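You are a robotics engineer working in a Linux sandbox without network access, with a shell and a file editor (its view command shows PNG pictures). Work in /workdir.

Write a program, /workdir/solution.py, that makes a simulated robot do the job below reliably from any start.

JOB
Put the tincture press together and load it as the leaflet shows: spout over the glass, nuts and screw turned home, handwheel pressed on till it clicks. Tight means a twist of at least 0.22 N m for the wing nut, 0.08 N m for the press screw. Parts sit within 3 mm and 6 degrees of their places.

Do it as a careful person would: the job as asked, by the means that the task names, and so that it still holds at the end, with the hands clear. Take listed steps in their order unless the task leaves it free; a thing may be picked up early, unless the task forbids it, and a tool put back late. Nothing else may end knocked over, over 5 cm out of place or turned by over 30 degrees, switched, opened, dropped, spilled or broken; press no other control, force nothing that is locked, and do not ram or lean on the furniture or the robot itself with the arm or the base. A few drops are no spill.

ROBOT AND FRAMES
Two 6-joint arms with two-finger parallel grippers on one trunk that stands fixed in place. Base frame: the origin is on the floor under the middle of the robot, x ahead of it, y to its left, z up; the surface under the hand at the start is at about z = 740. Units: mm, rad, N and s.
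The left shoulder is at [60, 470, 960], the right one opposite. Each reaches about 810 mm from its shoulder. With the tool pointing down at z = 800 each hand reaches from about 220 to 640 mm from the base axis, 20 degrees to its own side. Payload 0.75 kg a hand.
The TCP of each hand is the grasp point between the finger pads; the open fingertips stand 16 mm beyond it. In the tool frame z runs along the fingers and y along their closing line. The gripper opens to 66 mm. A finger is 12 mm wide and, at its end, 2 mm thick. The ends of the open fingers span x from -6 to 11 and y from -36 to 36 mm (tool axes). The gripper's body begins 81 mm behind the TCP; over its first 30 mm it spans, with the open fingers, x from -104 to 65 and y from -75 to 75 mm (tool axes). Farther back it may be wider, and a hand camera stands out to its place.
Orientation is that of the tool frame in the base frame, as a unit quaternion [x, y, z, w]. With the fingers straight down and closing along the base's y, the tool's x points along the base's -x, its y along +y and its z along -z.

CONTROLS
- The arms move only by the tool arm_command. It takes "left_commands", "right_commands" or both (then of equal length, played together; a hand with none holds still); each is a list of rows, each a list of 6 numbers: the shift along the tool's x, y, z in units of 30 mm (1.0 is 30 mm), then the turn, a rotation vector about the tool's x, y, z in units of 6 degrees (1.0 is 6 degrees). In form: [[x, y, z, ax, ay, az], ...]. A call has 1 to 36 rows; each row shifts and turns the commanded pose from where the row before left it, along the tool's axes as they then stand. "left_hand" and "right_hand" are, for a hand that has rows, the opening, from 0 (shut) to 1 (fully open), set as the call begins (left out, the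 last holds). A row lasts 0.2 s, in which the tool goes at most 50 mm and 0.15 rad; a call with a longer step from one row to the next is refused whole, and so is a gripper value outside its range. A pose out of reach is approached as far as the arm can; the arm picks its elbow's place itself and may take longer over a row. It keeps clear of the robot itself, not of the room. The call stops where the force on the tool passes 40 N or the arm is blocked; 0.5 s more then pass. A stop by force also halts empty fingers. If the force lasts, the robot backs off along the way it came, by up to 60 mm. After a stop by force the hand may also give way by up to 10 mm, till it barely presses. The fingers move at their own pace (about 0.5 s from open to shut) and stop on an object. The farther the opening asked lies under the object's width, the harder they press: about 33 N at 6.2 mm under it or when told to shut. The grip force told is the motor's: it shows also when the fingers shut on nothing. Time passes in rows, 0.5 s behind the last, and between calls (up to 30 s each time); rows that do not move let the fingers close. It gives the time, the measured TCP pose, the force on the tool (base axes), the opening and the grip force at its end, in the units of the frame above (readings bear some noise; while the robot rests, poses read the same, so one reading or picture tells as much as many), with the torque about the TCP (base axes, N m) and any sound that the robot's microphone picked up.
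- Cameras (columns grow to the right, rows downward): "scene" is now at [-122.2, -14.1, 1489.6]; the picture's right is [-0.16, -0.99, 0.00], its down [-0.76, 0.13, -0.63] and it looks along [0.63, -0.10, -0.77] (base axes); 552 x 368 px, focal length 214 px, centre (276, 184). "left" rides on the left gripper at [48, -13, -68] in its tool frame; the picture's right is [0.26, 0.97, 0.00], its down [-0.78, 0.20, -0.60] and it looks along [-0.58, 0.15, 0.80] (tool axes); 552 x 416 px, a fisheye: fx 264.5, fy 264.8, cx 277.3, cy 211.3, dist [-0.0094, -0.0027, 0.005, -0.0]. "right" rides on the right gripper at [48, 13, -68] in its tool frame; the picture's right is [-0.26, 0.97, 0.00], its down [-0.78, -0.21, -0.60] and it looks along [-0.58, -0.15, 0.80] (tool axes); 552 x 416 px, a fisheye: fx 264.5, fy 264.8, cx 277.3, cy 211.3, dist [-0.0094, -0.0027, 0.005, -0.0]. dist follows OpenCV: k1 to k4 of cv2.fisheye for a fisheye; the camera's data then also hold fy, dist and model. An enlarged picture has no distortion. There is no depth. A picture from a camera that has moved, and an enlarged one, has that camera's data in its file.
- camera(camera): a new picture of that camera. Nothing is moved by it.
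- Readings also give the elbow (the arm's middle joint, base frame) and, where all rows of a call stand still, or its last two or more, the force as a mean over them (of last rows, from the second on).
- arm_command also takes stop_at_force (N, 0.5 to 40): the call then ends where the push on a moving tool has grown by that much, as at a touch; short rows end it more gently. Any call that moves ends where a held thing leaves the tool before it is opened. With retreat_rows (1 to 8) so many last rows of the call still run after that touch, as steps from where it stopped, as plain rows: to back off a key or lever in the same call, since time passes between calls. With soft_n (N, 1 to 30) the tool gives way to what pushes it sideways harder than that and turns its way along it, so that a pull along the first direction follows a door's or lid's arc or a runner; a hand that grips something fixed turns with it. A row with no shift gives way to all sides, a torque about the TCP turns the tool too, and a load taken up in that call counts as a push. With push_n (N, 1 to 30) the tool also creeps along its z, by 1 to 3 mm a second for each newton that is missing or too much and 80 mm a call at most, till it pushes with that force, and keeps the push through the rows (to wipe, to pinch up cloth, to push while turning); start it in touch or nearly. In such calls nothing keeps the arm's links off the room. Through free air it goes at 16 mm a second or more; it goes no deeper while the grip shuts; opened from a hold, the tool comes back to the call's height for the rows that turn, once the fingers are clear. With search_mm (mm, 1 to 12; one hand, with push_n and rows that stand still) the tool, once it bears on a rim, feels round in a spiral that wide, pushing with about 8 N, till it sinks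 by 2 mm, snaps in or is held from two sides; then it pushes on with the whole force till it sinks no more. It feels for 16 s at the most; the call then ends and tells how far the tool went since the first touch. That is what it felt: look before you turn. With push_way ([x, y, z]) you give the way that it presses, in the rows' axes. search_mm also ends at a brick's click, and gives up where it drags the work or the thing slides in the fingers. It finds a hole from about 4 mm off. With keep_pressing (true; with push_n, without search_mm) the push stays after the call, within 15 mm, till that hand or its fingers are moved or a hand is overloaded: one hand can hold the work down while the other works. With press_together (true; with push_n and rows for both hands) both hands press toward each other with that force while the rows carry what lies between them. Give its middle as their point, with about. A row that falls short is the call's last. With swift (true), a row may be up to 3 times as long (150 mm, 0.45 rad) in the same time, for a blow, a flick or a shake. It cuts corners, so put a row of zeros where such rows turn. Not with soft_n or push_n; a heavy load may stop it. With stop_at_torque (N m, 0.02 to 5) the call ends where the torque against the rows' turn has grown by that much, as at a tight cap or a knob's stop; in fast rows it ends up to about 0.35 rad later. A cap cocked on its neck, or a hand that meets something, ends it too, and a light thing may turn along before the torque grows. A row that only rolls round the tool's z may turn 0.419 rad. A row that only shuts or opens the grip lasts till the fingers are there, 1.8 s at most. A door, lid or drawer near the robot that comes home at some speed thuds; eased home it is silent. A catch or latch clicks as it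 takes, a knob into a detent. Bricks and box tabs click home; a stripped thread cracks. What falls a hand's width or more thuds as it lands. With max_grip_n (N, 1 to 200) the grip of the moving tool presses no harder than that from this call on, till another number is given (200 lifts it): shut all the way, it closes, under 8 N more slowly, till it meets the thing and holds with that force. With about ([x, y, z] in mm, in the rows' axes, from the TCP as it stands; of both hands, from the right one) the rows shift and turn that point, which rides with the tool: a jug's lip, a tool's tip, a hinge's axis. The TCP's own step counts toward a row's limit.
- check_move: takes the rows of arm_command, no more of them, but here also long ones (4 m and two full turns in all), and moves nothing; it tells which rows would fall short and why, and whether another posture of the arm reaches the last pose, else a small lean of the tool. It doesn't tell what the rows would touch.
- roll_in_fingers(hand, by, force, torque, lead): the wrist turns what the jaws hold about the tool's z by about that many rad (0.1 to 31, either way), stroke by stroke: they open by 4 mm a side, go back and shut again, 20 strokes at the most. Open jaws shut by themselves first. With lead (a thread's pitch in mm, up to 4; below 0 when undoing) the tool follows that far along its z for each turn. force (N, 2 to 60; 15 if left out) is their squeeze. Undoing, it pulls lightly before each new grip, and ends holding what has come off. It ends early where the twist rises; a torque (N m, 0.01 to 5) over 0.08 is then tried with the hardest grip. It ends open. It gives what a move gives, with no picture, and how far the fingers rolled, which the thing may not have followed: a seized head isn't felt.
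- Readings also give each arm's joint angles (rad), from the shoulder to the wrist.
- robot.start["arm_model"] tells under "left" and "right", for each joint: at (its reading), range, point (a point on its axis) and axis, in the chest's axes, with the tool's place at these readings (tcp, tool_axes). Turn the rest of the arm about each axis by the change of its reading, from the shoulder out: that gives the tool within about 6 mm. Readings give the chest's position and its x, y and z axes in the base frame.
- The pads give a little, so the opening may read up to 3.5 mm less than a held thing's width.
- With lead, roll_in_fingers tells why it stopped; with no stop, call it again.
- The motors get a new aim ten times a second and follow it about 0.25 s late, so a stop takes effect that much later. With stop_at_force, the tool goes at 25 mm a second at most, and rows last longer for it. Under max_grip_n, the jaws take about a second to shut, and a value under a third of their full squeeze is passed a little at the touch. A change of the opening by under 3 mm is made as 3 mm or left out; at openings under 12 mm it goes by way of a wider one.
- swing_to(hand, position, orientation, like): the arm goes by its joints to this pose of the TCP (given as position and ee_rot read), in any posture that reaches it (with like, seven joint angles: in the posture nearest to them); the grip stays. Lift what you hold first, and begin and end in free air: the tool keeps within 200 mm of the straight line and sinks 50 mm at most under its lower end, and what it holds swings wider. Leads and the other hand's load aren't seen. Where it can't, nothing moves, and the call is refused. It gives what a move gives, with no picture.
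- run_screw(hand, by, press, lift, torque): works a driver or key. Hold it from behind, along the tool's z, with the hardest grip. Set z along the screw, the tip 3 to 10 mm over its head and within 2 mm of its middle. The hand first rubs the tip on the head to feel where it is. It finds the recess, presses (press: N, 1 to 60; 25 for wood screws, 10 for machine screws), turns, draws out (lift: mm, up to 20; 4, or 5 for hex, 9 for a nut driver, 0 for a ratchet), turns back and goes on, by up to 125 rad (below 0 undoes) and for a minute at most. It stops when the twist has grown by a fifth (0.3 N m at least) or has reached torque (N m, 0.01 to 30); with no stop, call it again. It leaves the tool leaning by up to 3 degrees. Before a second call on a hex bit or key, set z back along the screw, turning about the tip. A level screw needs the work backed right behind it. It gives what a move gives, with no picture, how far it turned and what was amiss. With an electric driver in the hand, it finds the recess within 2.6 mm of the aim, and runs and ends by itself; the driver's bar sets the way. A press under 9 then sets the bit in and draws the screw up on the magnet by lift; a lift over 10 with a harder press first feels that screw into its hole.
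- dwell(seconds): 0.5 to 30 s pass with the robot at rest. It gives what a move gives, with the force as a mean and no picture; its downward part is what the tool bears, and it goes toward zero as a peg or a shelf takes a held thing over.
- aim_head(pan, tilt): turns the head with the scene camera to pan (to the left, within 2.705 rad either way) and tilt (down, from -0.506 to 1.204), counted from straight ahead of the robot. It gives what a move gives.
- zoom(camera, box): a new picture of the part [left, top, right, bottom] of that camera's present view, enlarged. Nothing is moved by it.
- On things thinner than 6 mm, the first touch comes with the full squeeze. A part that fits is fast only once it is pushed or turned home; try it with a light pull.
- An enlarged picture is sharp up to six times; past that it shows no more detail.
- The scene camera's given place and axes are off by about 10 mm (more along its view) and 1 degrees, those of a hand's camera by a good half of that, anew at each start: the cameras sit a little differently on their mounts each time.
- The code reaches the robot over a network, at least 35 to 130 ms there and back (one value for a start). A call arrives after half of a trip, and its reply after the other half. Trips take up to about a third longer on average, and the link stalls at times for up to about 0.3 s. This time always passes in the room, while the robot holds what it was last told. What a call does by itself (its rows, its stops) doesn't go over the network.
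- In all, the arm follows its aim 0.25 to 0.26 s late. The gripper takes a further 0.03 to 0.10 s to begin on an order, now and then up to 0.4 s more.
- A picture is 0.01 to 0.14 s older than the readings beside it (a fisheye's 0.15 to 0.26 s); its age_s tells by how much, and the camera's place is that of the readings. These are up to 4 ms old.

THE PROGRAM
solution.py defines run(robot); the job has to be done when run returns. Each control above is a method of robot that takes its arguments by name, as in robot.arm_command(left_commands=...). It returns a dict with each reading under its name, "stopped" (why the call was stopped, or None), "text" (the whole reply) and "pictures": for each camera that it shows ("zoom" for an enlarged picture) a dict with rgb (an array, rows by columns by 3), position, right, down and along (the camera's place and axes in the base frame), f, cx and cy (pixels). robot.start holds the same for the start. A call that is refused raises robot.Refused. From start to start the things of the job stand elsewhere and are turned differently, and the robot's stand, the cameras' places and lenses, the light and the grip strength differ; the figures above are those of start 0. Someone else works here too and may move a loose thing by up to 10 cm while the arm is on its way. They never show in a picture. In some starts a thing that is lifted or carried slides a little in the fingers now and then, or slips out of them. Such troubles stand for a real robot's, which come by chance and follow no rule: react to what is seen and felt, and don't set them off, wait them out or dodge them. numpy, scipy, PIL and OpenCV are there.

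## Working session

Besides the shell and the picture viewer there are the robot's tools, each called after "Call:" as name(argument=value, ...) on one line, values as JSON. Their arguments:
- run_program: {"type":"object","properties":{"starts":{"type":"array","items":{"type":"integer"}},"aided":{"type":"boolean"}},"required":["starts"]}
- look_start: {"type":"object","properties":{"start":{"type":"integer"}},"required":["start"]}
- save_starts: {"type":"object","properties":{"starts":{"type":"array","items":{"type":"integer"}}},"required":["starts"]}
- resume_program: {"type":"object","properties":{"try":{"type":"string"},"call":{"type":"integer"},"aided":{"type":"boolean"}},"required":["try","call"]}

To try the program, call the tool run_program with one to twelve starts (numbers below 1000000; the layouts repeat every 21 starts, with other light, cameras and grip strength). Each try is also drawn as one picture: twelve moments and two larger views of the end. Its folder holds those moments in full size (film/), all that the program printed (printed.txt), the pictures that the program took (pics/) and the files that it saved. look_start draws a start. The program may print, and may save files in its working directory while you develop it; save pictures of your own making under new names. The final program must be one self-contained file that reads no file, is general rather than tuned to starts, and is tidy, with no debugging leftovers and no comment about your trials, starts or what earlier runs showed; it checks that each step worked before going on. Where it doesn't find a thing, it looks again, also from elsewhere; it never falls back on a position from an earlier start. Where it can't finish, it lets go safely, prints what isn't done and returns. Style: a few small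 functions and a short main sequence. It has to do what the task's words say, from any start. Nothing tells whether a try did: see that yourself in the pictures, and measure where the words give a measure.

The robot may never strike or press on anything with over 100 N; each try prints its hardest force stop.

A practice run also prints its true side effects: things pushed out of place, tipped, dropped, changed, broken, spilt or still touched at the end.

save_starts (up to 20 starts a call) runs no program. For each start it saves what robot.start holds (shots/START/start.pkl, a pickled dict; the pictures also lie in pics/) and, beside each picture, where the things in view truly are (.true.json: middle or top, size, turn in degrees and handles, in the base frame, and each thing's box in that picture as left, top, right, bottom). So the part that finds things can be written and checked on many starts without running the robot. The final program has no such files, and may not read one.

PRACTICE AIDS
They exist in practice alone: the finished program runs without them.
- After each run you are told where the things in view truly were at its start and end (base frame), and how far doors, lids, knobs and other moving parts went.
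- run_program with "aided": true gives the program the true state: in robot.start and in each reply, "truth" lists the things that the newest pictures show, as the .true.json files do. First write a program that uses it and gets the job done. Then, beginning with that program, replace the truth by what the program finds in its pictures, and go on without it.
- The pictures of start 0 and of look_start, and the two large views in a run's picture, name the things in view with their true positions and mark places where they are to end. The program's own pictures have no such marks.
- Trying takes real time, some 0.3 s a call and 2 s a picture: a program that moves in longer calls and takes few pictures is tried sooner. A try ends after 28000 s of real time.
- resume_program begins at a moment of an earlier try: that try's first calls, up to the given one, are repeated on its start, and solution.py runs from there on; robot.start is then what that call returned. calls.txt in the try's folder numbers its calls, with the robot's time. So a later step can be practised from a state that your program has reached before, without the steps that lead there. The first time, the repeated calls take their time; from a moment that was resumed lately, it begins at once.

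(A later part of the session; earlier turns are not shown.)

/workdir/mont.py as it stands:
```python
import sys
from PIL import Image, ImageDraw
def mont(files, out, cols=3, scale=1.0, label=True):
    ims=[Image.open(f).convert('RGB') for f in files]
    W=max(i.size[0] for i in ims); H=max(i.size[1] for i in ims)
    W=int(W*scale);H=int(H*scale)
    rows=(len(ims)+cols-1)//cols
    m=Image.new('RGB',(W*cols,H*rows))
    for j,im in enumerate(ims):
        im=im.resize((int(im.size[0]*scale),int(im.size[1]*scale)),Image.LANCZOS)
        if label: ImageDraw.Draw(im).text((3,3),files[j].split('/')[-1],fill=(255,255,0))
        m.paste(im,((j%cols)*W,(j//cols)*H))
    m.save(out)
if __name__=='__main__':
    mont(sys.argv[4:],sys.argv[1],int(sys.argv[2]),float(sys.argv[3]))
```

View /workdir/pics/a.png

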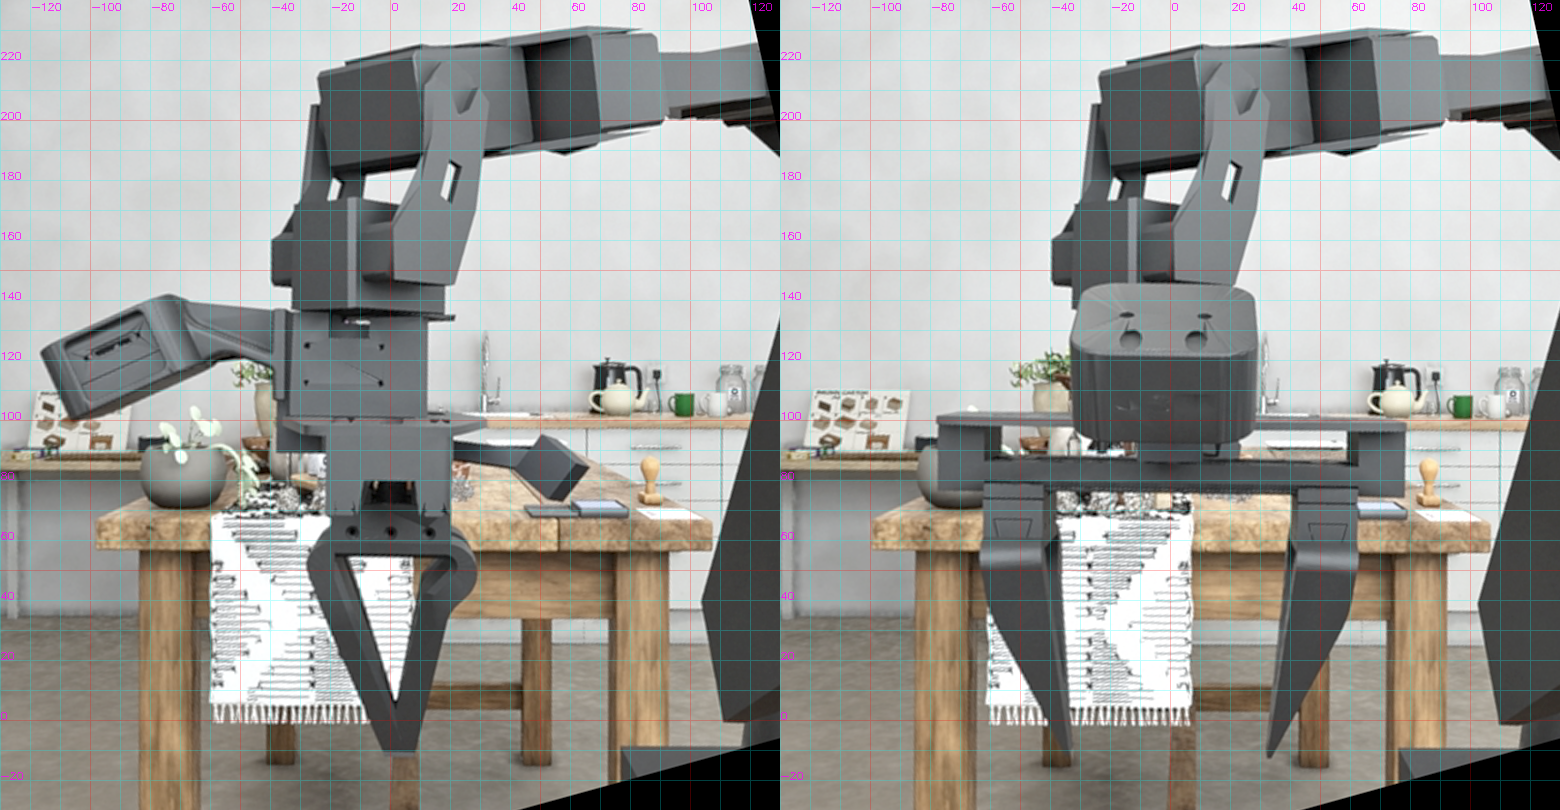

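View /workdir/pics/b.png

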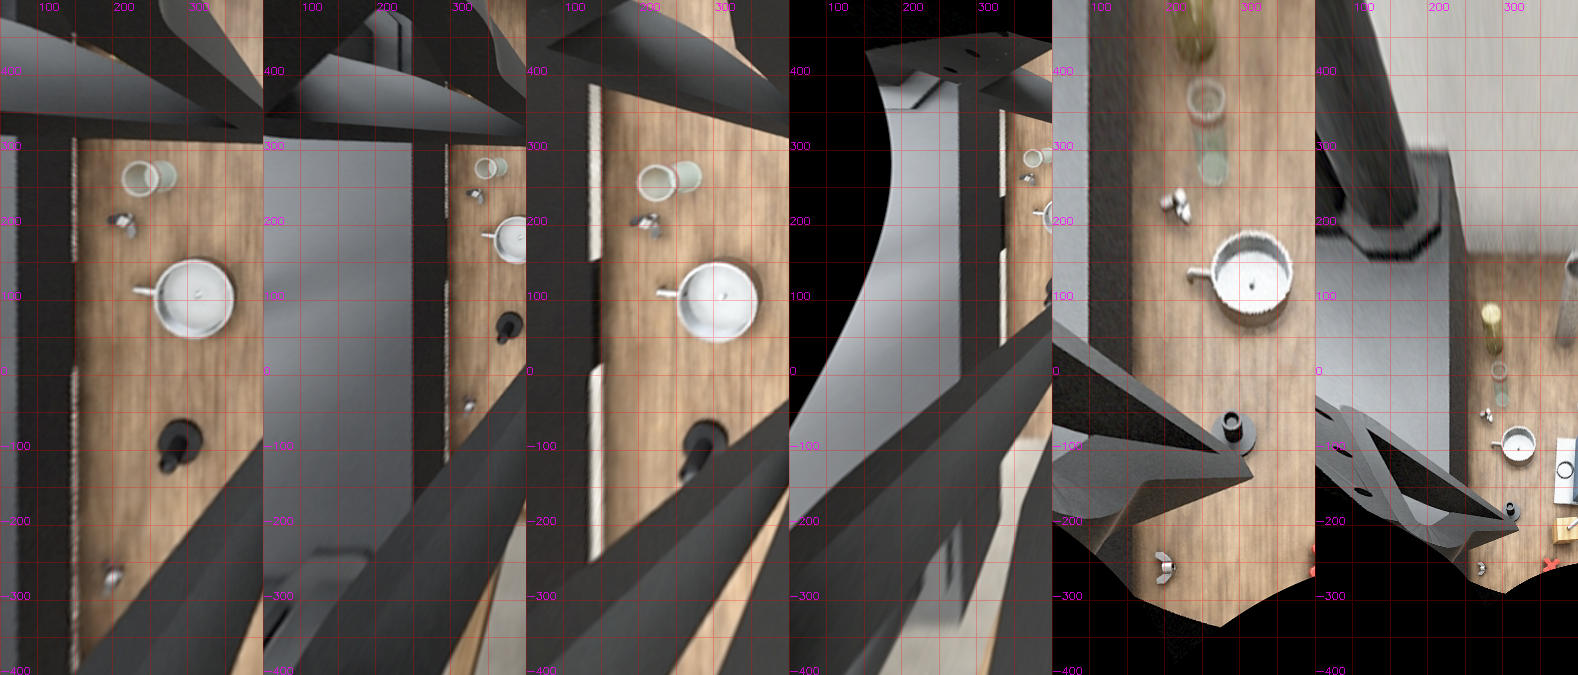

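```bash
cd /workdir && ls && ls dev runs && cat dev/lib0.py && cat dev/kin.py
```

```text
dev
mont.py
pics
runs
shots
solution.py
start0
dev:
cal6.py
e1.py
e2.py
e3.py
e4.py
e5.py
e6.py
e6b.py
kin.py
lib0.py
m0.py
m1.py
m2.py
m3.py
m4.py
m5.py
poses7.pkl
vis.py

runs:
002_start0
003_start6
004_start15
005_start6
006_start6
007_start6
008_start6
008_start7
008_start8
009_start6
010_start6
011_start6
012_start6
import numpy as np, pickle, os
from scipy.spatial.transform import Rotation as Rot
np.set_printoptions(precision=2, suppress=True, linewidth=200)
def down(yaw, pitch=0.0):
    return (Rot.from_euler('z', yaw)*Rot.from_euler('y', pitch)*Rot.from_quat([0,1,0,0])).as_matrix()
class Bot:
    def __init__(s, robot):
        s.r=robot; s.last=robot.start; s.log=[]
    def call(s, name, **kw):
        out=getattr(s.r,name)(**kw)
        if 'left_position' in out: s.last=out
        s.log.append((name,kw,{k:(v if k!='pictures' else {c:{a:b for a,b in p.items() if a!='rgb'} for c,p in v.items()}) for k,v in out.items()}))
        return out
    def save(s):
        pickle.dump(s.log,open('log.pkl','wb'))
    def pose(s,h):
        return np.array(s.last[h+'_position']), Rot.from_quat(s.last[h+'_ee_rot']).as_matrix()
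    def rows(s,p0,R0,p1,R1,step=40,turn=0.13,n=None):
        rv=Rot.from_matrix(R0.T@R1).as_rotvec()
        n=n or max(1,int(np.ceil(max(np.linalg.norm(p1-p0)/step,np.linalg.norm(rv)/turn))))
        out=[];R=R0
        for i in range(n):
            out.append(list(R.T@(p1-p0)/n/30)+list(rv/n/np.radians(6)))
            R=R@Rot.from_rotvec(rv/n).as_matrix()
        return out
    def go(s,h,p,R=None,step=40,turn=0.13,grip=None,still=0,**kw):
        p0,R0=s.pose(h)
        if R is None: R=R0
        rows=s.rows(p0,R0,np.array(p,float),R,step,turn)+[[0]*6]*still
        if grip is not None: kw[h+'_hand']=grip
        for i in range(0,len(rows),36):
            out=s.call('arm_command',**{h+'_commands':rows[i:i+36]},**kw)
        return out
    def swing(s,h,p,R,**kw):
        return s.call('swing_to',hand=h,position=list(map(float,p)),orientation=list(Rot.from_matrix(R).as_quat()),**kw)
    def show(s,h,tag=''):
        p,R=s.pose(h); L=s.last
        print(tag,h,'t',L['time'],'p',p,'z',R[:,2],'yaw %.1f'%np.degrees(np.arctan2(-R[0,1],R[1,1])),'F',L[h+'_force'],'T',L[h+'_torque'],'gap',L[h+'_finger_gap'],'gf',L[h+'_grasp_force'],'q',L[h+'_joint angles'],L.get('stopped'))
def project(p,X):
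    d=np.array(X,float)-p['position']; c=np.stack([d@p['right'],d@p['down'],d@p['along']],-1)
    if p.get('model')=='fisheye':
        r=np.hypot(c[...,0],c[...,1]); th=np.arctan2(r,c[...,2]); k=p['dist']
        td=th*(1+k[0]*th**2+k[1]*th**4+k[2]*th**6+k[3]*th**8)
        return np.stack([p['cx']+p['f']*td*c[...,0]/r,p['cy']+p['fy']*td*c[...,1]/r],-1)
    return np.stack([p['cx']+p['f']*c[...,0]/c[...,2],p['cy']+p['f']*c[...,1]/c[...,2]],-1)
def truth(robot):
    T={}
    for t in robot.start['truth']:
        n=t['name']
        if n in T: n+='2'
        T[n]=t
    return T
from vis import *
UP,BEND,FORE,TOOL=305.86,0.1960,300.0,199.75
SIDE={'left':-1,'right':1}
def Rz(a): c,s=np.cos(a),np.sin(a); return np.array([[c,-s,0],[s,c,0],[0,0,1.]])
def Ry(a): c,s=np.cos(a),np.sin(a); return np.array([[c,0,s],[0,1.,0],[-s,0,c]])
def fk(h,q):
    s=SIDE[h]; A=Rz(s*q[0]); F=A@Ry(q[1]+q[2]); R=F@Rz(s*q[3])@Ry(q[4])@Rz(s*q[5])
    return pose(np.array([60,-470*s,960.])+UP*(A@Ry(q[1]+BEND))[:,2]+FORE*F[:,2]+TOOL*R[:,2],R)
def ik(h,T):
    s=SIDE[h]; w=T[:3,3]-TOOL*T[:3,2]-[60,-470*s,960]; d=np.linalg.norm(w); a=np.arctan2(w[1],w[0])
    e=np.arccos(np.clip((d*d-UP*UP-FORE*FORE)/(2*UP*FORE),-1,1))
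    u=np.arccos(w[2]/d)-np.arctan2(FORE*np.sin(e),UP+FORE*np.cos(e))
    M=(Rz(a)@Ry(u+e)).T@T[:3,:3]
    return np.array([s*a,u-BEND,e+BEND,s*np.arctan2(M[1,2],M[0,2]),np.arccos(M[2,2]),s*np.arctan2(M[2,1],-M[2,0])])
def rd(r,h): return pose(r[h+'_position'],Rot.from_quat(r[h+'_ee_rot']).as_matrix())
def rq(r,h): return np.array(r[h+'_joint angles'])[[0,1,3,4,5,6]]
def plot(series,out,W=1500,H=160):
    ims=[]
    for name,ys in series:
        im=np.full((H,W,3),255,np.uint8); lo=min(np.min(y) for y in ys); hi=max(np.max(y) for y in ys)+1e-9
        for y,c in zip(ys,[(200,0,0),(0,0,200),(0,150,0),(0,0,0),(200,0,200),(0,170,170)]):
            P=np.c_[np.linspace(5,W-5,len(y)),H-8-(np.array(y)-lo)/(hi-lo)*(H-16)].astype(np.int32)
            cv2.polylines(im,[P],False,c,1,cv2.LINE_AA)
            if len(y)<300:
                for p in P: cv2.circle(im,tuple(p.tolist()),2,c,-1)
        cv2.putText(im,'%s [%.3f %.3f]'%(name,lo,hi),(5,14),0,0.5,(0,0,0)); im[-1]=0; ims.append(im)
    Image.fromarray(np.vstack(ims)).save(out)
```

```bash
cd /workdir && cat dev/vis.py && cat dev/m2.py && cat dev/m3.py && cat dev/cal6.py
```

```text
import numpy as np, cv2, json, glob, pickle
from scipy.spatial.transform import Rotation as Rot
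from scipy.optimize import least_squares
from scipy.ndimage import map_coordinates, gaussian_filter1d
from PIL import Image
np.set_printoptions(precision=2, suppress=True, linewidth=200)
def pose(p=(0,0,0), R=None, yaw=0.0):
    T=np.eye(4); T[:3,:3]=Rot.from_rotvec([0,0,yaw]).as_matrix() if R is None else R; T[:3,3]=p; return T
def twist(x): return pose(x[:3],Rot.from_rotvec(x[3:6]).as_matrix())
def untwist(T): return np.r_[T[:3,3],Rot.from_matrix(T[:3,:3]).as_rotvec()]
def at(T,X): return np.asarray(X,float)@T[:3,:3].T+T[:3,3]
inv=np.linalg.inv
def load(f):
    p=json.load(open(f.replace('.png','.json'))); p['rgb']=np.array(Image.open(f).convert('RGB')); return View(p)
class View:
    def __init__(s,p):
        s.p=p; s.rgb=p['rgb']
        R=np.array([p['right'],p['down'],p['along']],float).T
        s.T=pose(p['position'],Rot.from_matrix(R).as_matrix())
        s.f=np.array([p['f'],p.get('fy',p['f'])]); s.c=np.array([p['cx'],p['cy']])-0.5
        s.k=p['dist'] if p.get('model')=='fisheye' else None
        s.img=cv2.GaussianBlur(np.sqrt(s.rgb.astype(np.float32)/255+0.01),(0,0),0.7)
    def px(s,X):
        if s.k is None: return s.c+s.f*X[...,:2]/np.maximum(X[...,2:],1e-3)
        r=np.hypot(X[...,0],X[...,1])+1e-9; t=np.arctan2(r,X[...,2]); k=s.k
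        return s.c+s.f*X[...,:2]*(t*(1+k[0]*t**2+k[1]*t**4+k[2]*t**6+k[3]*t**8)/r)[...,None]
    def ray(s,uv):
        m=(np.asarray(uv,float)-s.c)/s.f
        if s.k is None: return np.concatenate([m,np.ones(m.shape[:-1]+(1,))],-1)
        r=np.linalg.norm(m,axis=-1)+1e-9; t=r.copy(); k=s.k
        for _ in range(5): t=r/(1+k[0]*t**2+k[1]*t**4+k[2]*t**6+k[3]*t**8)
        return np.concatenate([m*(np.sin(t)/r)[...,None],np.cos(t)[...,None]],-1)
    def onplane(s,uv,z,T=None):
        T=s.T if T is None else T
        d=s.ray(uv)@T[:3,:3].T
        return T[:3,3]+d*((z-T[2,3])/d[...,2])[...,None]
def circle(r,z,x=0,y=0,n=48):
    a=np.arange(n)*2*np.pi/n
    return np.c_[x+r*np.cos(a),y+r*np.sin(a),np.full(n,z)], np.c_[-np.sin(a),np.cos(a),np.zeros(n)]
def line(a,b,n=12):
    a=np.array(a,float);b=np.array(b,float); t=(np.arange(n)+.5)/n
    return a+t[:,None]*(b-a), np.tile((b-a)/np.linalg.norm(b-a),(n,1))
def sides(r,z0,z1,eye,x=0,y=0,n=10):
    d=eye[:2]-[x,y]; D=np.linalg.norm(d); a=np.arctan2(d[1],d[0]); w=np.arccos(min(r/D,1))
    return [line([x+r*np.cos(a+s*w),y+r*np.sin(a+s*w),z0],[x+r*np.cos(a+s*w),y+r*np.sin(a+s*w),z1],n) for s in (1,-1)]
def rect(x0,x1,y0,y1,z,n=14):
    P=[(x0,y0,z),(x1,y0,z),(x1,y1,z),(x0,y1,z)]
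    return [line(P[i],P[(i+1)%4],n) for i in range(4)]
def prism(poly,z0,z1,T=np.eye(4)):
    poly=np.array(poly,float); e=np.roll(poly,-1,0)-poly; n=np.c_[e[:,1],-e[:,0]]; n/=np.linalg.norm(n,axis=1)[:,None]
    if n[0]@(poly[0]-poly.mean(0))<0: n=-n
    N=np.r_[np.c_[n,np.zeros(len(n))],[[0,0,1],[0,0,-1]]]; d=np.r_[(n*poly).sum(1),z1,-z0]
    N=N@T[:3,:3].T
    return N,d+N@T[:3,3]
def cyl(r,z0,z1,x=0,y=0): return prism(circle(r,0,x,y,24)[0][:,:2],z0,z1)
def box(x0,x1,y0,y1,z0,z1): return prism([(x0,y0),(x1,y0),(x1,y1),(x0,y1)],z0,z1)
def span(solid,X,eye,grow):
    N,d=solid; a=d+grow-X@N.T; b=(eye-X)@N.T
    with np.errstate(divide='ignore',invalid='ignore'): t=a/b
    return np.maximum(np.where(b<0,t,-np.inf).max(1),0), np.minimum(np.where(b>=0,t,np.inf).min(1),1)
def hidden(X,eye,solids,grow=-0.4):
    h=np.zeros(len(X),bool)
    for s in solids:
        if isinstance(s,list):
            a,b=span(s[0],X,eye,grow); c,d=span(s[1],X,eye,-grow)
            h|=(a<b)&~((c<=a+1e-9)&(d>=b-1e-9))
        else:
            a,b=span(s,X,eye,grow); h|=a<b
    return h
def profiles(v,uv,n,W):
    s=np.arange(-W-3,W+3.01,0.5); t=np.c_[-n[:,1],n[:,0]]
    acc=0
    for k in (-1.5,0,1.5):
        P=(uv+k*t)[:,None]+s[None,:,None]*n[:,None]
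        acc=acc+cv2.remap(v.img,P[...,0].astype(np.float32),P[...,1].astype(np.float32),cv2.INTER_LINEAR,borderMode=cv2.BORDER_REPLICATE)
    g=gaussian_filter1d(acc/3,1.2,axis=1,order=1)*2
    return s[6:-6],g[:,6:-6]
def normals(v,Xc,Tc):
    uv=v.px(Xc); t=v.px(Xc+0.2*Tc)-uv; t/=np.linalg.norm(t,axis=1)[:,None]+1e-12
    return uv,np.c_[t[:,1],-t[:,0]]
def edges(v,uv,n,W,thr=0.012):
    s,g=profiles(v,uv,n,W); m=np.linalg.norm(g,axis=2)/1.73
    pk=np.zeros_like(m,bool); pk[:,1:-1]=(m[:,1:-1]>=m[:,:-2])&(m[:,1:-1]>m[:,2:])
    sc=np.where(pk,np.minimum(m,0.06)*np.exp(-0.5*(s/(0.6*W))**2),0); j=np.clip(sc.argmax(1),1,len(s)-2); i=np.arange(len(j))
    a,b,c=m[i,j-1],m[i,j],m[i,j+1]
    off=s[j]+0.25*np.clip((a-c)/(a-2*b+c-1e-12),-1,1)
    return off,(sc.max(1)>0)&(b>thr)
def draw(v,uvs,scale=2,cols=((255,0,255),(0,255,0),(255,255,0))):
    im=cv2.resize(v.rgb,None,fx=scale,fy=scale,interpolation=cv2.INTER_CUBIC)
    for uv,c in zip(uvs,cols):
        for u in uv: cv2.circle(im,tuple(np.round(((u+.5)*scale-.5)*16).astype(int).tolist()),16,c,-1,cv2.LINE_AA,4)
    return im
from vis import *
import sys
from scipy.sparse import lil_matrix
run='../runs/007_start6'
log=pickle.load(open(run+'/log.pkl','rb'))
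files=[f for f in sorted(glob.glob(run+'/pics/*t.png')) if '/000' not in f]
reads=[];last=None
for name,kw,out in log:
    if 'left_position' in out: last=out
    if name=='camera' and kw['camera']!='scene': reads.append((kw['camera'],last))
V=[load(f) for f in files]
masks={}
for h in ('left','right'):
    m=np.percentile(np.array([v.rgb.mean(2) for v,r in zip(V,reads) if r[0]==h]),70,axis=0)
    sd=np.array([v.rgb[...,0].astype(float)-v.rgb[...,2] for v,r in zip(V,reads) if r[0]==h]).std(0)
    masks[h]=cv2.dilate((sd<7).astype(np.uint8),np.ones((9,9)))>0
D=dict(pt=4.,hx=95.,y0=-27.5,y1=82.,H=54.,px=75.,py=25.,sh=175.,pr=7.,sr=4.,gy=-57.,Ro=53.,Ri=48.,Rh=4.,go=25.,gi=22.,gh=3.,
  bx=516.,by=40.,ba=-93.,dx=531.,dy=258.,pax=317.,pay=111.,par=46.,pah=18.,plx=293.,ply=-83.,plh=6.,sx=465.,sy=472.,cx=570.,cy=-203.,ca=86.,ch=14.,hox=452.,hoy=-149.,hoa=-86.)
def model(D,eye):
    g=type('o',(),D); Tb=pose([g.bx,g.by,740],yaw=np.radians(g.ba)); e=at(inv(Tb),eye)
    E=rect(-100,100,-86,86,g.pt)+rect(-g.hx,g.hx,g.y0,g.y1,g.H)+rect(-g.hx,g.hx,g.y0,g.y1,g.pt)[:1]
    E+=[line((x,y,g.pt),(x,y,g.H),5) for x in (-g.hx,g.hx) for y in (g.y0,g.y1)]
    def ring(ro,ri,z0,z1,y,n):
        P,T=circle(ro,0,0,y,n); o=np.c_[T[:,1],-T[:,0]]; f=((e[:2]-P[:,:2])*o).sum(1)>0
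        P[:,2]=np.where(f,z0,z1); Q,_=circle(ri,0,0,y,n); Q[:,2]=np.where(f,z1,z0); return [(P,T),(Q,T)]
    E+=ring(g.Ro,g.Ri,g.H,g.H+g.Rh,g.py,40)+ring(g.go,g.gi,g.pt,g.pt+g.gh,g.gy,24)
    for s in (-1,1): E+=sides(g.pr,g.H,g.sh,e,s*g.px,g.py,14)+sides(g.sr,g.sh,209,e,s*g.px,g.py,6)+[circle(g.sr,209,s*g.px,g.py,8)]
    S=[box(-g.hx,g.hx,g.y0,g.y1,0,g.H)]+[cyl(g.pr,0,g.sh,s*g.px,g.py) for s in (-1,1)]+[cyl(g.sr,0,209,s*g.px,g.py) for s in (-1,1)]
    X=np.vstack([a for a,b in E]);T=np.vstack([b for a,b in E]); vis=~hidden(X,e,S)
    X=at(Tb,X);T=T@Tb[:3,:3].T
    E=[circle(29,750,g.dx,g.dy,24),circle(g.par,740+g.pah,g.pax,g.pay,32),circle(29,740+g.plh,g.plx,g.ply,24),circle(33,805,g.sx,g.sy,24)]
    vs=[]
    for (P,Tn),c in zip(E,[(g.dx,g.dy),(g.pax,g.pay),(g.plx,g.ply),(g.sx,g.sy)]):
        o=np.c_[Tn[:,1],-Tn[:,0]]; f=((eye[:2]-P[:,:2])*o).sum(1)>0
        vs.append(~f)
    for Tq,Es in ((pose([g.cx,g.cy,740],yaw=np.radians(g.ca)),rect(-92,92,-15,15,g.ch,10)),(pose([g.hox,g.hoy,740],yaw=np.radians(g.hoa)),rect(-30,30,-30,30,40,8))):
        for P,Tn in Es:
            P=at(Tq,P);Tn=Tn@Tq[:3,:3].T; E.append((P,Tn)); o=np.c_[Tn[:,1],-Tn[:,0]]; vs.append(((eye[:2]-P[:,:2])*o).sum(1)<0)
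    return np.vstack([X]+[a for a,b in E]),np.vstack([T]+[b for a,b in E]),np.concatenate([vis]+vs)
def usable(v,h,uv):
    ok=(uv[:,0]>5)&(uv[:,0]<546)&(uv[:,1]>5)&(uv[:,1]<410)
    i=np.clip(uv.astype(int),0,[551,415]); return ok&~masks[h][i[:,1],i[:,0]]
Ts=[]
for v,(h,r) in zip(V,reads):
    X,T,vis=model(D,v.T[:3,3]); Xc=at(inv(v.T),X[vis]); Tc=T[vis]@v.T[:3,:3]
    gx=cv2.Sobel(v.img,cv2.CV_32F,1,0)/8; gy=cv2.Sobel(v.img,cv2.CV_32F,0,1)/8
    uv,n=normals(v,Xc,Tc); ok=usable(v,h,uv); Xc=Xc[ok];n=n[ok]
    g=np.radians(np.arange(-4.5,4.6,0.3)); G=np.array([(a,b,c) for a in g for b in g for c in np.radians([-3,-2,-1,0,1,2,3])])
    U=v.px(np.einsum('kij,nj->kni',Rot.from_rotvec(G).as_matrix(),Xc)); U=np.clip(np.round(U).astype(int),0,[551,415])
    sc=np.minimum(np.linalg.norm(gx[U[...,1],U[...,0]]*n[:,:1]+gy[U[...,1],U[...,0]]*n[:,1:],axis=2),0.1)*~masks[h][U[...,1],U[...,0]]
    b=sc.sum(1).argmax(); Ts.append(v.T@inv(twist(np.r_[0,0,0,G[b]])))
keys=list(D); D0=dict(D)
sig={k:3. for k in keys}
for k in 'bx by dx dy plx ply sx sy cx cy hox hoy ba ca hoa'.split(): sig[k]=0.2
sig['pax']=sig['pay']=5
for it,W in enumerate([5,4,4,3,3,2,2,2]):
    nk=len(keys); A=np.zeros((nk+6*len(V),)*2); bb=np.zeros(len(A)); tot=[]
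    for i,(v,(h,r)) in enumerate(zip(V,reads)):
        Tcw=inv(Ts[i]); X,T,vis=model(D,Ts[i][:3,3]); Xc=at(Tcw,X); uv,n=normals(v,Xc,T@Tcw[:3,:3].T)
        off,ok=edges(v,uv,n,W); ok&=vis&usable(v,h,uv)
        J=np.zeros((len(X),nk+6))
        if it>1:
          for j,k in enumerate(keys):
            D2=dict(D);D2[k]+=0.01; J[:,j]=((v.px(at(Tcw,model(D2,Ts[i][:3,3])[0]))-uv)*n).sum(1)/0.01
        for j in range(6):
            e=np.zeros(6);e[j]=1e-4; J[:,nk+j]=((v.px(at(twist(e),Xc))-uv)*n).sum(1)/1e-4
        w=ok/(1+(off/(0.3*W))**2)**2*(np.abs(J[:,:nk]).max(1)<30); idx=np.r_[np.arange(nk),nk+6*i+np.arange(6)]
        A[np.ix_(idx,idx)]+=J.T@(J*w[:,None]); bb[idx]+=J.T@(w*off); tot.append(np.median(np.abs(off[ok])))
        if it==7: v.dbg=(uv[ok],uv[ok]+off[ok,None]*n[ok])
    for j,k in enumerate(keys): A[j,j]+=1/sig[k]**2; bb[j]+=(D0[k]-D[k])/sig[k]**2
    A[np.arange(nk,len(A)),np.arange(nk,len(A))]+=np.tile([1e-2]*3+[10]*3,len(V))
    x=np.linalg.solve(A,bb)
    for j,k in enumerate(keys): D[k]+=x[j]
    for i in range(len(V)): Ts[i]=Ts[i]@inv(twist(x[nk+6*i:nk+6*i+6]))
    print(W,np.median(tot),max(tot))
print({k:round(float(x),2) for k,x in D.items()})
for v,T,(h,r),t in zip(V,Ts,reads,tot):
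    Tt=pose(r[h+'_position'],Rot.from_quat(r[h+'_ee_rot']).as_matrix()); E=T@inv(v.T)
    print(h,'%.2f'%t,'dcam',T[:3,3]-v.T[:3,3],'drot w',np.degrees(untwist(E)[3:]),'tool',Tt[:3,:3].T@np.degrees(untwist(E)[3:]),np.array(r[h+'_joint angles'])[[0,1,3,4,5,6]])
pickle.dump([(h,r,v.T,T,t) for v,T,(h,r),t in zip(V,Ts,reads,tot)],open('poses7.pkl','wb'))
ims=[draw(V[i],V[i].dbg[:1],1.5) for i in (1,10,14,31)]
Image.fromarray(np.vstack([np.hstack(ims[:2]),np.hstack(ims[2:])])).save('../pics/a.png')
from vis import *
P=pickle.load(open('poses7.pkl','rb'))
S=pickle.load(open('../shots/6/start.pkl','rb'))
I=[0,1,3,4,5,6]
def fk(h,q,joints=False):
    m=S['arm_model'][h]; T=pose([0,0,960]); Js=[]
    for k,i in enumerate(I):
        a=np.array(m['axis'][i]);p=np.array(m['point'][i]); R=Rot.from_rotvec(a/np.linalg.norm(a)*(q[k]-m['at'][i])).as_matrix()
        Js.append((T[:3,:3]@a,at(T,p)))
        T=T@pose(p-R@p,R)
    T=T@pose(m['tcp'],Rot.from_matrix(np.array(m['tool_axes']).T).as_matrix())
    return (T,Js) if joints else T
for h in ('left','right'):
    D=[p for p in P if p[0]==h]
    Q=np.array([np.array(p[1][h+'_joint angles'])[I] for p in D])
    Tt=[pose(p[1][h+'_position'],Rot.from_quat(p[1][h+'_ee_rot']).as_matrix()) for p in D]
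    e=np.array([untwist(inv(fk(h,q))@T) for q,T in zip(Q,Tt)]); print('fk vs read',e.mean(0),e.std(0)*[1,1,1,57,57,57])
    M=np.array([untwist(inv(T)@p[2]) for T,p in zip(Tt,D)]); print('mount',M.mean(0),M.std(0)*[1,1,1,57,57,57])
    M0=twist(M.mean(0))
    def grav(q):
        T,Js=fk(h,q,True); pts=[(Js[1][1]+Js[2][1])/2,(Js[2][1]+Js[4][1])/2,at(T,[-10,0,-110])]; ms=[0.8,0.9,0.8]; first=[1,2,5]
        return np.array([sum(m*9.81e-3*np.cross(c-p,[0,0,-1])@a for c,m,f in zip(pts,ms,first) if k<=f) for k,(a,p) in enumerate(Js)])
    G=np.array([grav(q) for q in Q])
    for mode in (0,1,2):
        def res(x):
            r=[]
            for q,g,T,p in zip(Q,G,Tt,D):
                dq=x[:6]+(x[12:18]*g if mode else 0)+(x[18:24]*np.tanh(g/0.02) if mode>1 else 0)
                Tm=fk(h,q+dq)@inv(fk(h,q))@T@twist(x[6:12])@M0
                r.append(untwist(inv(Tm)@p[3])*[1,1,1,300,300,300])
            return np.r_[np.ravel(r),x[:6]/0.1,x[6:9]/10,x[9:12]/0.01,x[12:]/0.05]
        s=least_squares(res,np.zeros(24),loss='soft_l1')
        r=s.fun[:6*len(D)].reshape(-1,6)/[1,1,1,300/57.3,300/57.3,300/57.3]
        print(h,mode,'dq',np.degrees(s.x[:6]),'mount',s.x[6:9],np.degrees(s.x[9:12]),'flex',np.degrees(s.x[12:18]),'lash',np.degrees(s.x[18:]),'rms',r.std(0))
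    print(r)
    print(G[:5])
from kin import *
DQ={'right':np.radians([0.35,0.1,0.04,-0.56,-1.35,4.45]),'left':np.radians([-1.29,0.04,-0.44,2.64,0.63,-1.55])}
MT={'left':np.r_[-2.85,3.53,-0.87,np.radians([-0.07,-0.25,0.03])],'right':np.r_[0.34,0.91,-4.9,np.radians([0.36,-0.23,0.04])]}
P7=pickle.load(open('poses7.pkl','rb'))
M0={h:twist(np.mean([untwist(inv(rd(p[1],h))@p[2]) for p in P7 if p[0]==h],0)) for h in DQ}
def true_tool(h,T): return fk(h,ik(h,T)+DQ[h])
def tv(f,h):
    v=load(f); v.tool=true_tool(h,v.T@inv(M0[h])); v.T=v.tool@twist(MT[h])@M0[h]; return v
def ortho(v,T,xr,yr,s):
    """picture of the plane z=0 of frame T with a 10 mm grid"""
    x=np.arange(xr[0],xr[1],1/s);y=np.arange(yr[1],yr[0],-1/s); X=np.stack(np.meshgrid(x,y)+(np.zeros((len(y),len(x))),),-1)
    uv=v.px(at(inv(v.T)@T,X)).astype(np.float32); im=cv2.remap(v.rgb,uv[...,0],uv[...,1],cv2.INTER_CUBIC)
    im=(255*(im/255.)**0.7).astype(np.uint8); g=10 if s>2 else 50
    o=im.copy()
    for a in range(int(np.ceil(xr[0]/g))*g,xr[1],g):
        u=int((a-xr[0])*s); cv2.line(o,(u,0),(u,len(y)),(0,255,255) if a%50 else (255,0,0),1)
        if a%(2*g)==0 or s>5: cv2.putText(im,str(a),(u+1,10),0,0.35,(255,0,255))
    for a in range(int(np.ceil(yr[0]/g))*g,yr[1],g):
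        u=int((yr[1]-a)*s); cv2.line(o,(0,u),(len(x),u),(0,255,255) if a%50 else (255,0,0),1)
        if a%(2*g)==0 or s>5: cv2.putText(im,str(a),(0,u-1),0,0.35,(255,0,255))
    return cv2.addWeighted(im,0.75,o,0.25,0)
if __name__=='__main__':
    log=pickle.load(open('../runs/012_start6/log.pkl','rb'))
    R=[o for n,kw,o in log if n=='arm_command' and 'right_hand' in kw]
    ims=[]
    for f,r,ax in (('038',R[3],0),('027',R[1],1)):
        v=tv(f'../runs/012_start6/pics/{f}_zoom.png','left'); T=true_tool('right',rd(r,'right'))
        A=np.eye(3)[ax]; ims.append(ortho(v,T@pose(R=np.array([A,[0,0,-1],np.cross(A,[0,0,-1])]).T),(-130,130),(-30,240),3))
    Image.fromarray(np.hstack(ims)).save('../pics/a.png')
    fs=[f for f in sorted(glob.glob('../runs/007_start6/pics/*t.png')) if '/000' not in f]
    ims=[]
    for i in (5,12,24):
        v=load(fs[i]); v.T=P7[i][3]
        for z in (740,900): ims.append(ortho(v,pose([0,0,z]),(50,400),(-400,500),0.75))
    Image.fromarray(np.hstack(ims)).save('../pics/b.png')
```

View /workdir/start0/pics/000_scene.png

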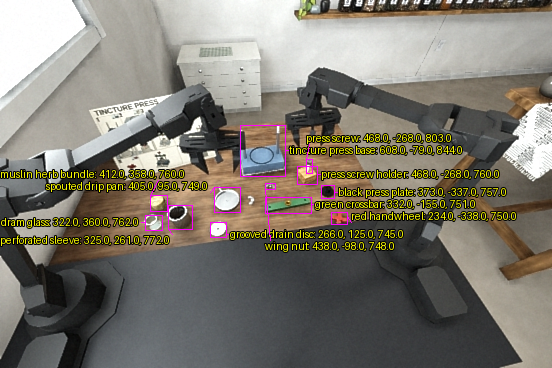

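```bash
cd /workdir && cat dev/e6.py | head -80; cat shots/6/pics/000_scene.true.json | head -60; ls runs/005_start6/pics runs/011_start6/pics runs/012_start6/pics | grep png | tr '\n' ' '
```

```text
DQ={'right':np.radians([0.35,0.1,0.04,-0.56,-1.35,4.45]),'left':np.radians([-1.29,0.04,-0.44,2.64,0.63,-1.55])}
def rdp(h,p,R):
    q=ik(h,pose(p,R))-DQ[h]-[0,0.012,0.011,0,0,0]; T=fk(h,q); return T[:3,3],T[:3,:3]
def run(robot):
    b=Bot(robot); T=truth(robot)
    b.swing('left',[250,450,1000],down(0)); b.swing('right',[250,-450,1000],down(0))
    def shot(h,c,w):
        p=b.call('camera',camera=h)['pictures'][h]
        u,v=project(p,c); b.call('zoom',camera=h,box=[max(0,u-w),max(0,v-w),min(552,u+w),min(416,v+w)])
    def view(h,P,yaw,c,w,pitch=0):
        p,R=b.pose(h); b.go(h,[p[0],p[1],max(p[2],960)])
        a=rdp(h,np.array(P,float),down(yaw,pitch)); b.swing(h,[a[0][0],a[0][1],max(960,P[2])],a[1]); b.go(h,*a,still=2); shot(h,c,w)
    view('right',[375,-165,830],0.2,[452,-149,815],130)      # screw
    view('right',[345,-260,785],0.15,[413,-249,750],60)      # wheel
    view('right',[290,-160,785],1.55,[293,-83,757],70)       # plate
    view('right',[500,-270,800],0.75,[570,-203,751],110)       # bar
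    view('right',[265,-290,780],2.3,[205,-255,748],55)       # nut
    view('right',[430,-130,985],0.7,[539,-36,935],50,-0.4)       # stud
    b.go('right',[380,-150,1020]); b.swing('right',[250,-450,1000],down(0))
    view('left',[330,330,800],-2.35,[267,266,762],70)       # glass
    view('left',[310,205,800],-1.7,[300,112,750],130)       # pan
    view('left',[280,195,780],2.97,[222,205,748],55)       # nut
    view('left',[380,440,830],0.3,[465,472,772],90)       # sleeve
    view('left',[330,420,800],3.0,[244,432,760],80)       # bundle
    view('left',[465,290,790],-0.45,[531,258,745],70)       # disc
    # the right gripper, seen by the left camera
    p,R=b.pose('left'); b.go('left',[400,300,960])
    b.swing('left',*rdp('left',np.array([330,150,1090.]),down(-1.57,-0.9)))
    for yaw,g in ((0,1),(1.57,1),(1.57,0),(0,0)):
        b.swing('right',*rdp('right',np.array([330,-170,980.]),down(yaw)))
        b.call('arm_command',right_commands=[[0]*6]*3,right_hand=g)
        shot('left',[330,-170,1070],90)
        b.call('zoom',camera='right',box=[126,40,426,340])
    b.save()
{"time_s": 0.0, "things": [{"name": "tincture press base", "centre": [516.0, 40.0, 844.0], "size": [200.0, 172.0, 209.0], "yaw": -93.0, "tilt": 0, "foot_top_z": [740.0, 949.0], "box": [270, 104, 338, 185]}, {"name": "dram glass", "centre": [267.0, 266.0, 762.0], "size": [42.0, 42.0, 44.0], "yaw": -172.0, "tilt": 0, "foot_top_z": [740.0, 784.0], "box": [210, 199, 226, 217]}, {"name": "spouted drip pan", "centre": [299.0, 113.0, 749.0], "size": [100.0, 136.0, 18.0], "yaw": -96.0, "tilt": 0, "foot_top_z": [740.0, 758.0], "box": [256, 189, 289, 230]}, {"name": "grooved drain disc", "centre": [531.0, 258.0, 745.0], "size": [58.0, 58.0, 10.0], "yaw": 154.0, "tilt": 0, "foot_top_z": [740.0, 750.0], "box":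 [235, 141, 252, 155]}, {"name": "perforated sleeve", "centre": [465.0, 472.0, 772.0], "size": [66.0, 66.0, 65.0], "yaw": 39.0, "tilt": 0, "foot_top_z": [740.0, 805.0], "box": [164, 135, 189, 162]}, {"name": "muslin herb bundle", "centre": [244.0, 432.0, 760.0], "size": [54.0, 54.0, 40.0], "yaw": 99.0, "tilt": 0, "foot_top_z": [740.0, 780.0], "box": [152, 197, 173, 217]}, {"name": "black press plate", "centre": [293.0, -83.0, 757.0], "size": [58.0, 58.0, 34.0], "yaw": 113.0, "tilt": 0, "foot_top_z": [740.0, 774.0], "box": [326, 213, 347, 231]}, {"name": "green crossbar", "centre": [570.0, -203.0, 751.0], "size": [184.0, 30.0, 22.0], "yaw": 86.0, "tilt": 0, "foot_top_z": [740.0, 762.0], "box": [348, 147, 401, 164]}, {"name": "wing nut", "centre": [222.0, 205.0, 748.0], "size": [40.0, 17.0, 22.0], "yaw": -31.0, "tilt": 90, "foot_top_z": [740.0, 757.0], "box": [230, 222, 242, 229]}, {"name": "wing nut", "centre": [205.0, -255.0, 748.0], "size": [40.0, 17.0, 22.0], "yaw": -87.0, "tilt": 90, "foot_top_z": [740.0, 757.0]}, {"name": "press screw", "centre": [452.0, -149.0, 803.0], "size": [22.0, 25.0, 110.0], "yaw": -86.0, "tilt": 0, "foot_top_z": [748.0, 858.0], "box": [361, 158, 372, 177]}, {"name": "red handwheel", "centre": [413.0, -249.0, 750.0], "size": [58.0, 58.0, 20.0], "yaw": 129.0, "tilt": 0, "foot_top_z": [740.0, 760.0], "box": [385, 187, 402, 203]}, {"name": "press screw holder", "centre": [452.0, -149.0, 760.0], "size": [60.0, 60.0, 40.0], "yaw": -86.0, "tilt": 0, "foot_top_z": [740.0, 780.0], "box": [350, 167, 373, 191]}]}000_left.png 000_right.png 000_scene.png 006_left.png 007_zoom.png 012_left.png 013_zoom.png 018_left.png 019_zoom.png 024_left.png 025_zoom.png 029_left.png 031_zoom.png 036_right.png 037_zoom.png 042_right.png 043_zoom.png 048_left.png 049_zoom.png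 054_right.png 055_zoom.png 059_right.png 061_zoom.png 065_right.png 066_zoom.png 000_left.png 000_right.png 000_scene.png 007_right.png 008_zoom.png 013_right.png 014_zoom.png 019_right.png 020_zoom.png 024_right.png 026_zoom.png 031_right.png 032_zoom.png 036_right.png 038_zoom.png 045_left.png 046_zoom.png 051_left.png 052_zoom.png 057_left.png 058_zoom.png 063_left.png 064_zoom.png 000_left.png 000_right.png 000_scene.png 007_left.png 008_zoom.png 013_left.png 014_zoom.png 020_left.png 021_zoom.png 022_zoom.png 026_left.png 027_zoom.png 028_zoom.png 031_left.png 032_zoom.png 033_zoom.png 037_left.png 038_zoom.png 039_zoom.png 
```

```bash
cd /workdir && python3 mont.py pics/a.png 4 0.7 runs/005_start6/pics/{007,013,019,025,031,049,037,043,055,061,066}_zoom.png && python3 mont.py pics/b.png 4 0.7 runs/011_start6/pics/{008,014,020,026,032,038,046,052,058,064}_zoom.png runs/012_start6/pics/{008,014}_zoom.png
```

```text
(no output)
```

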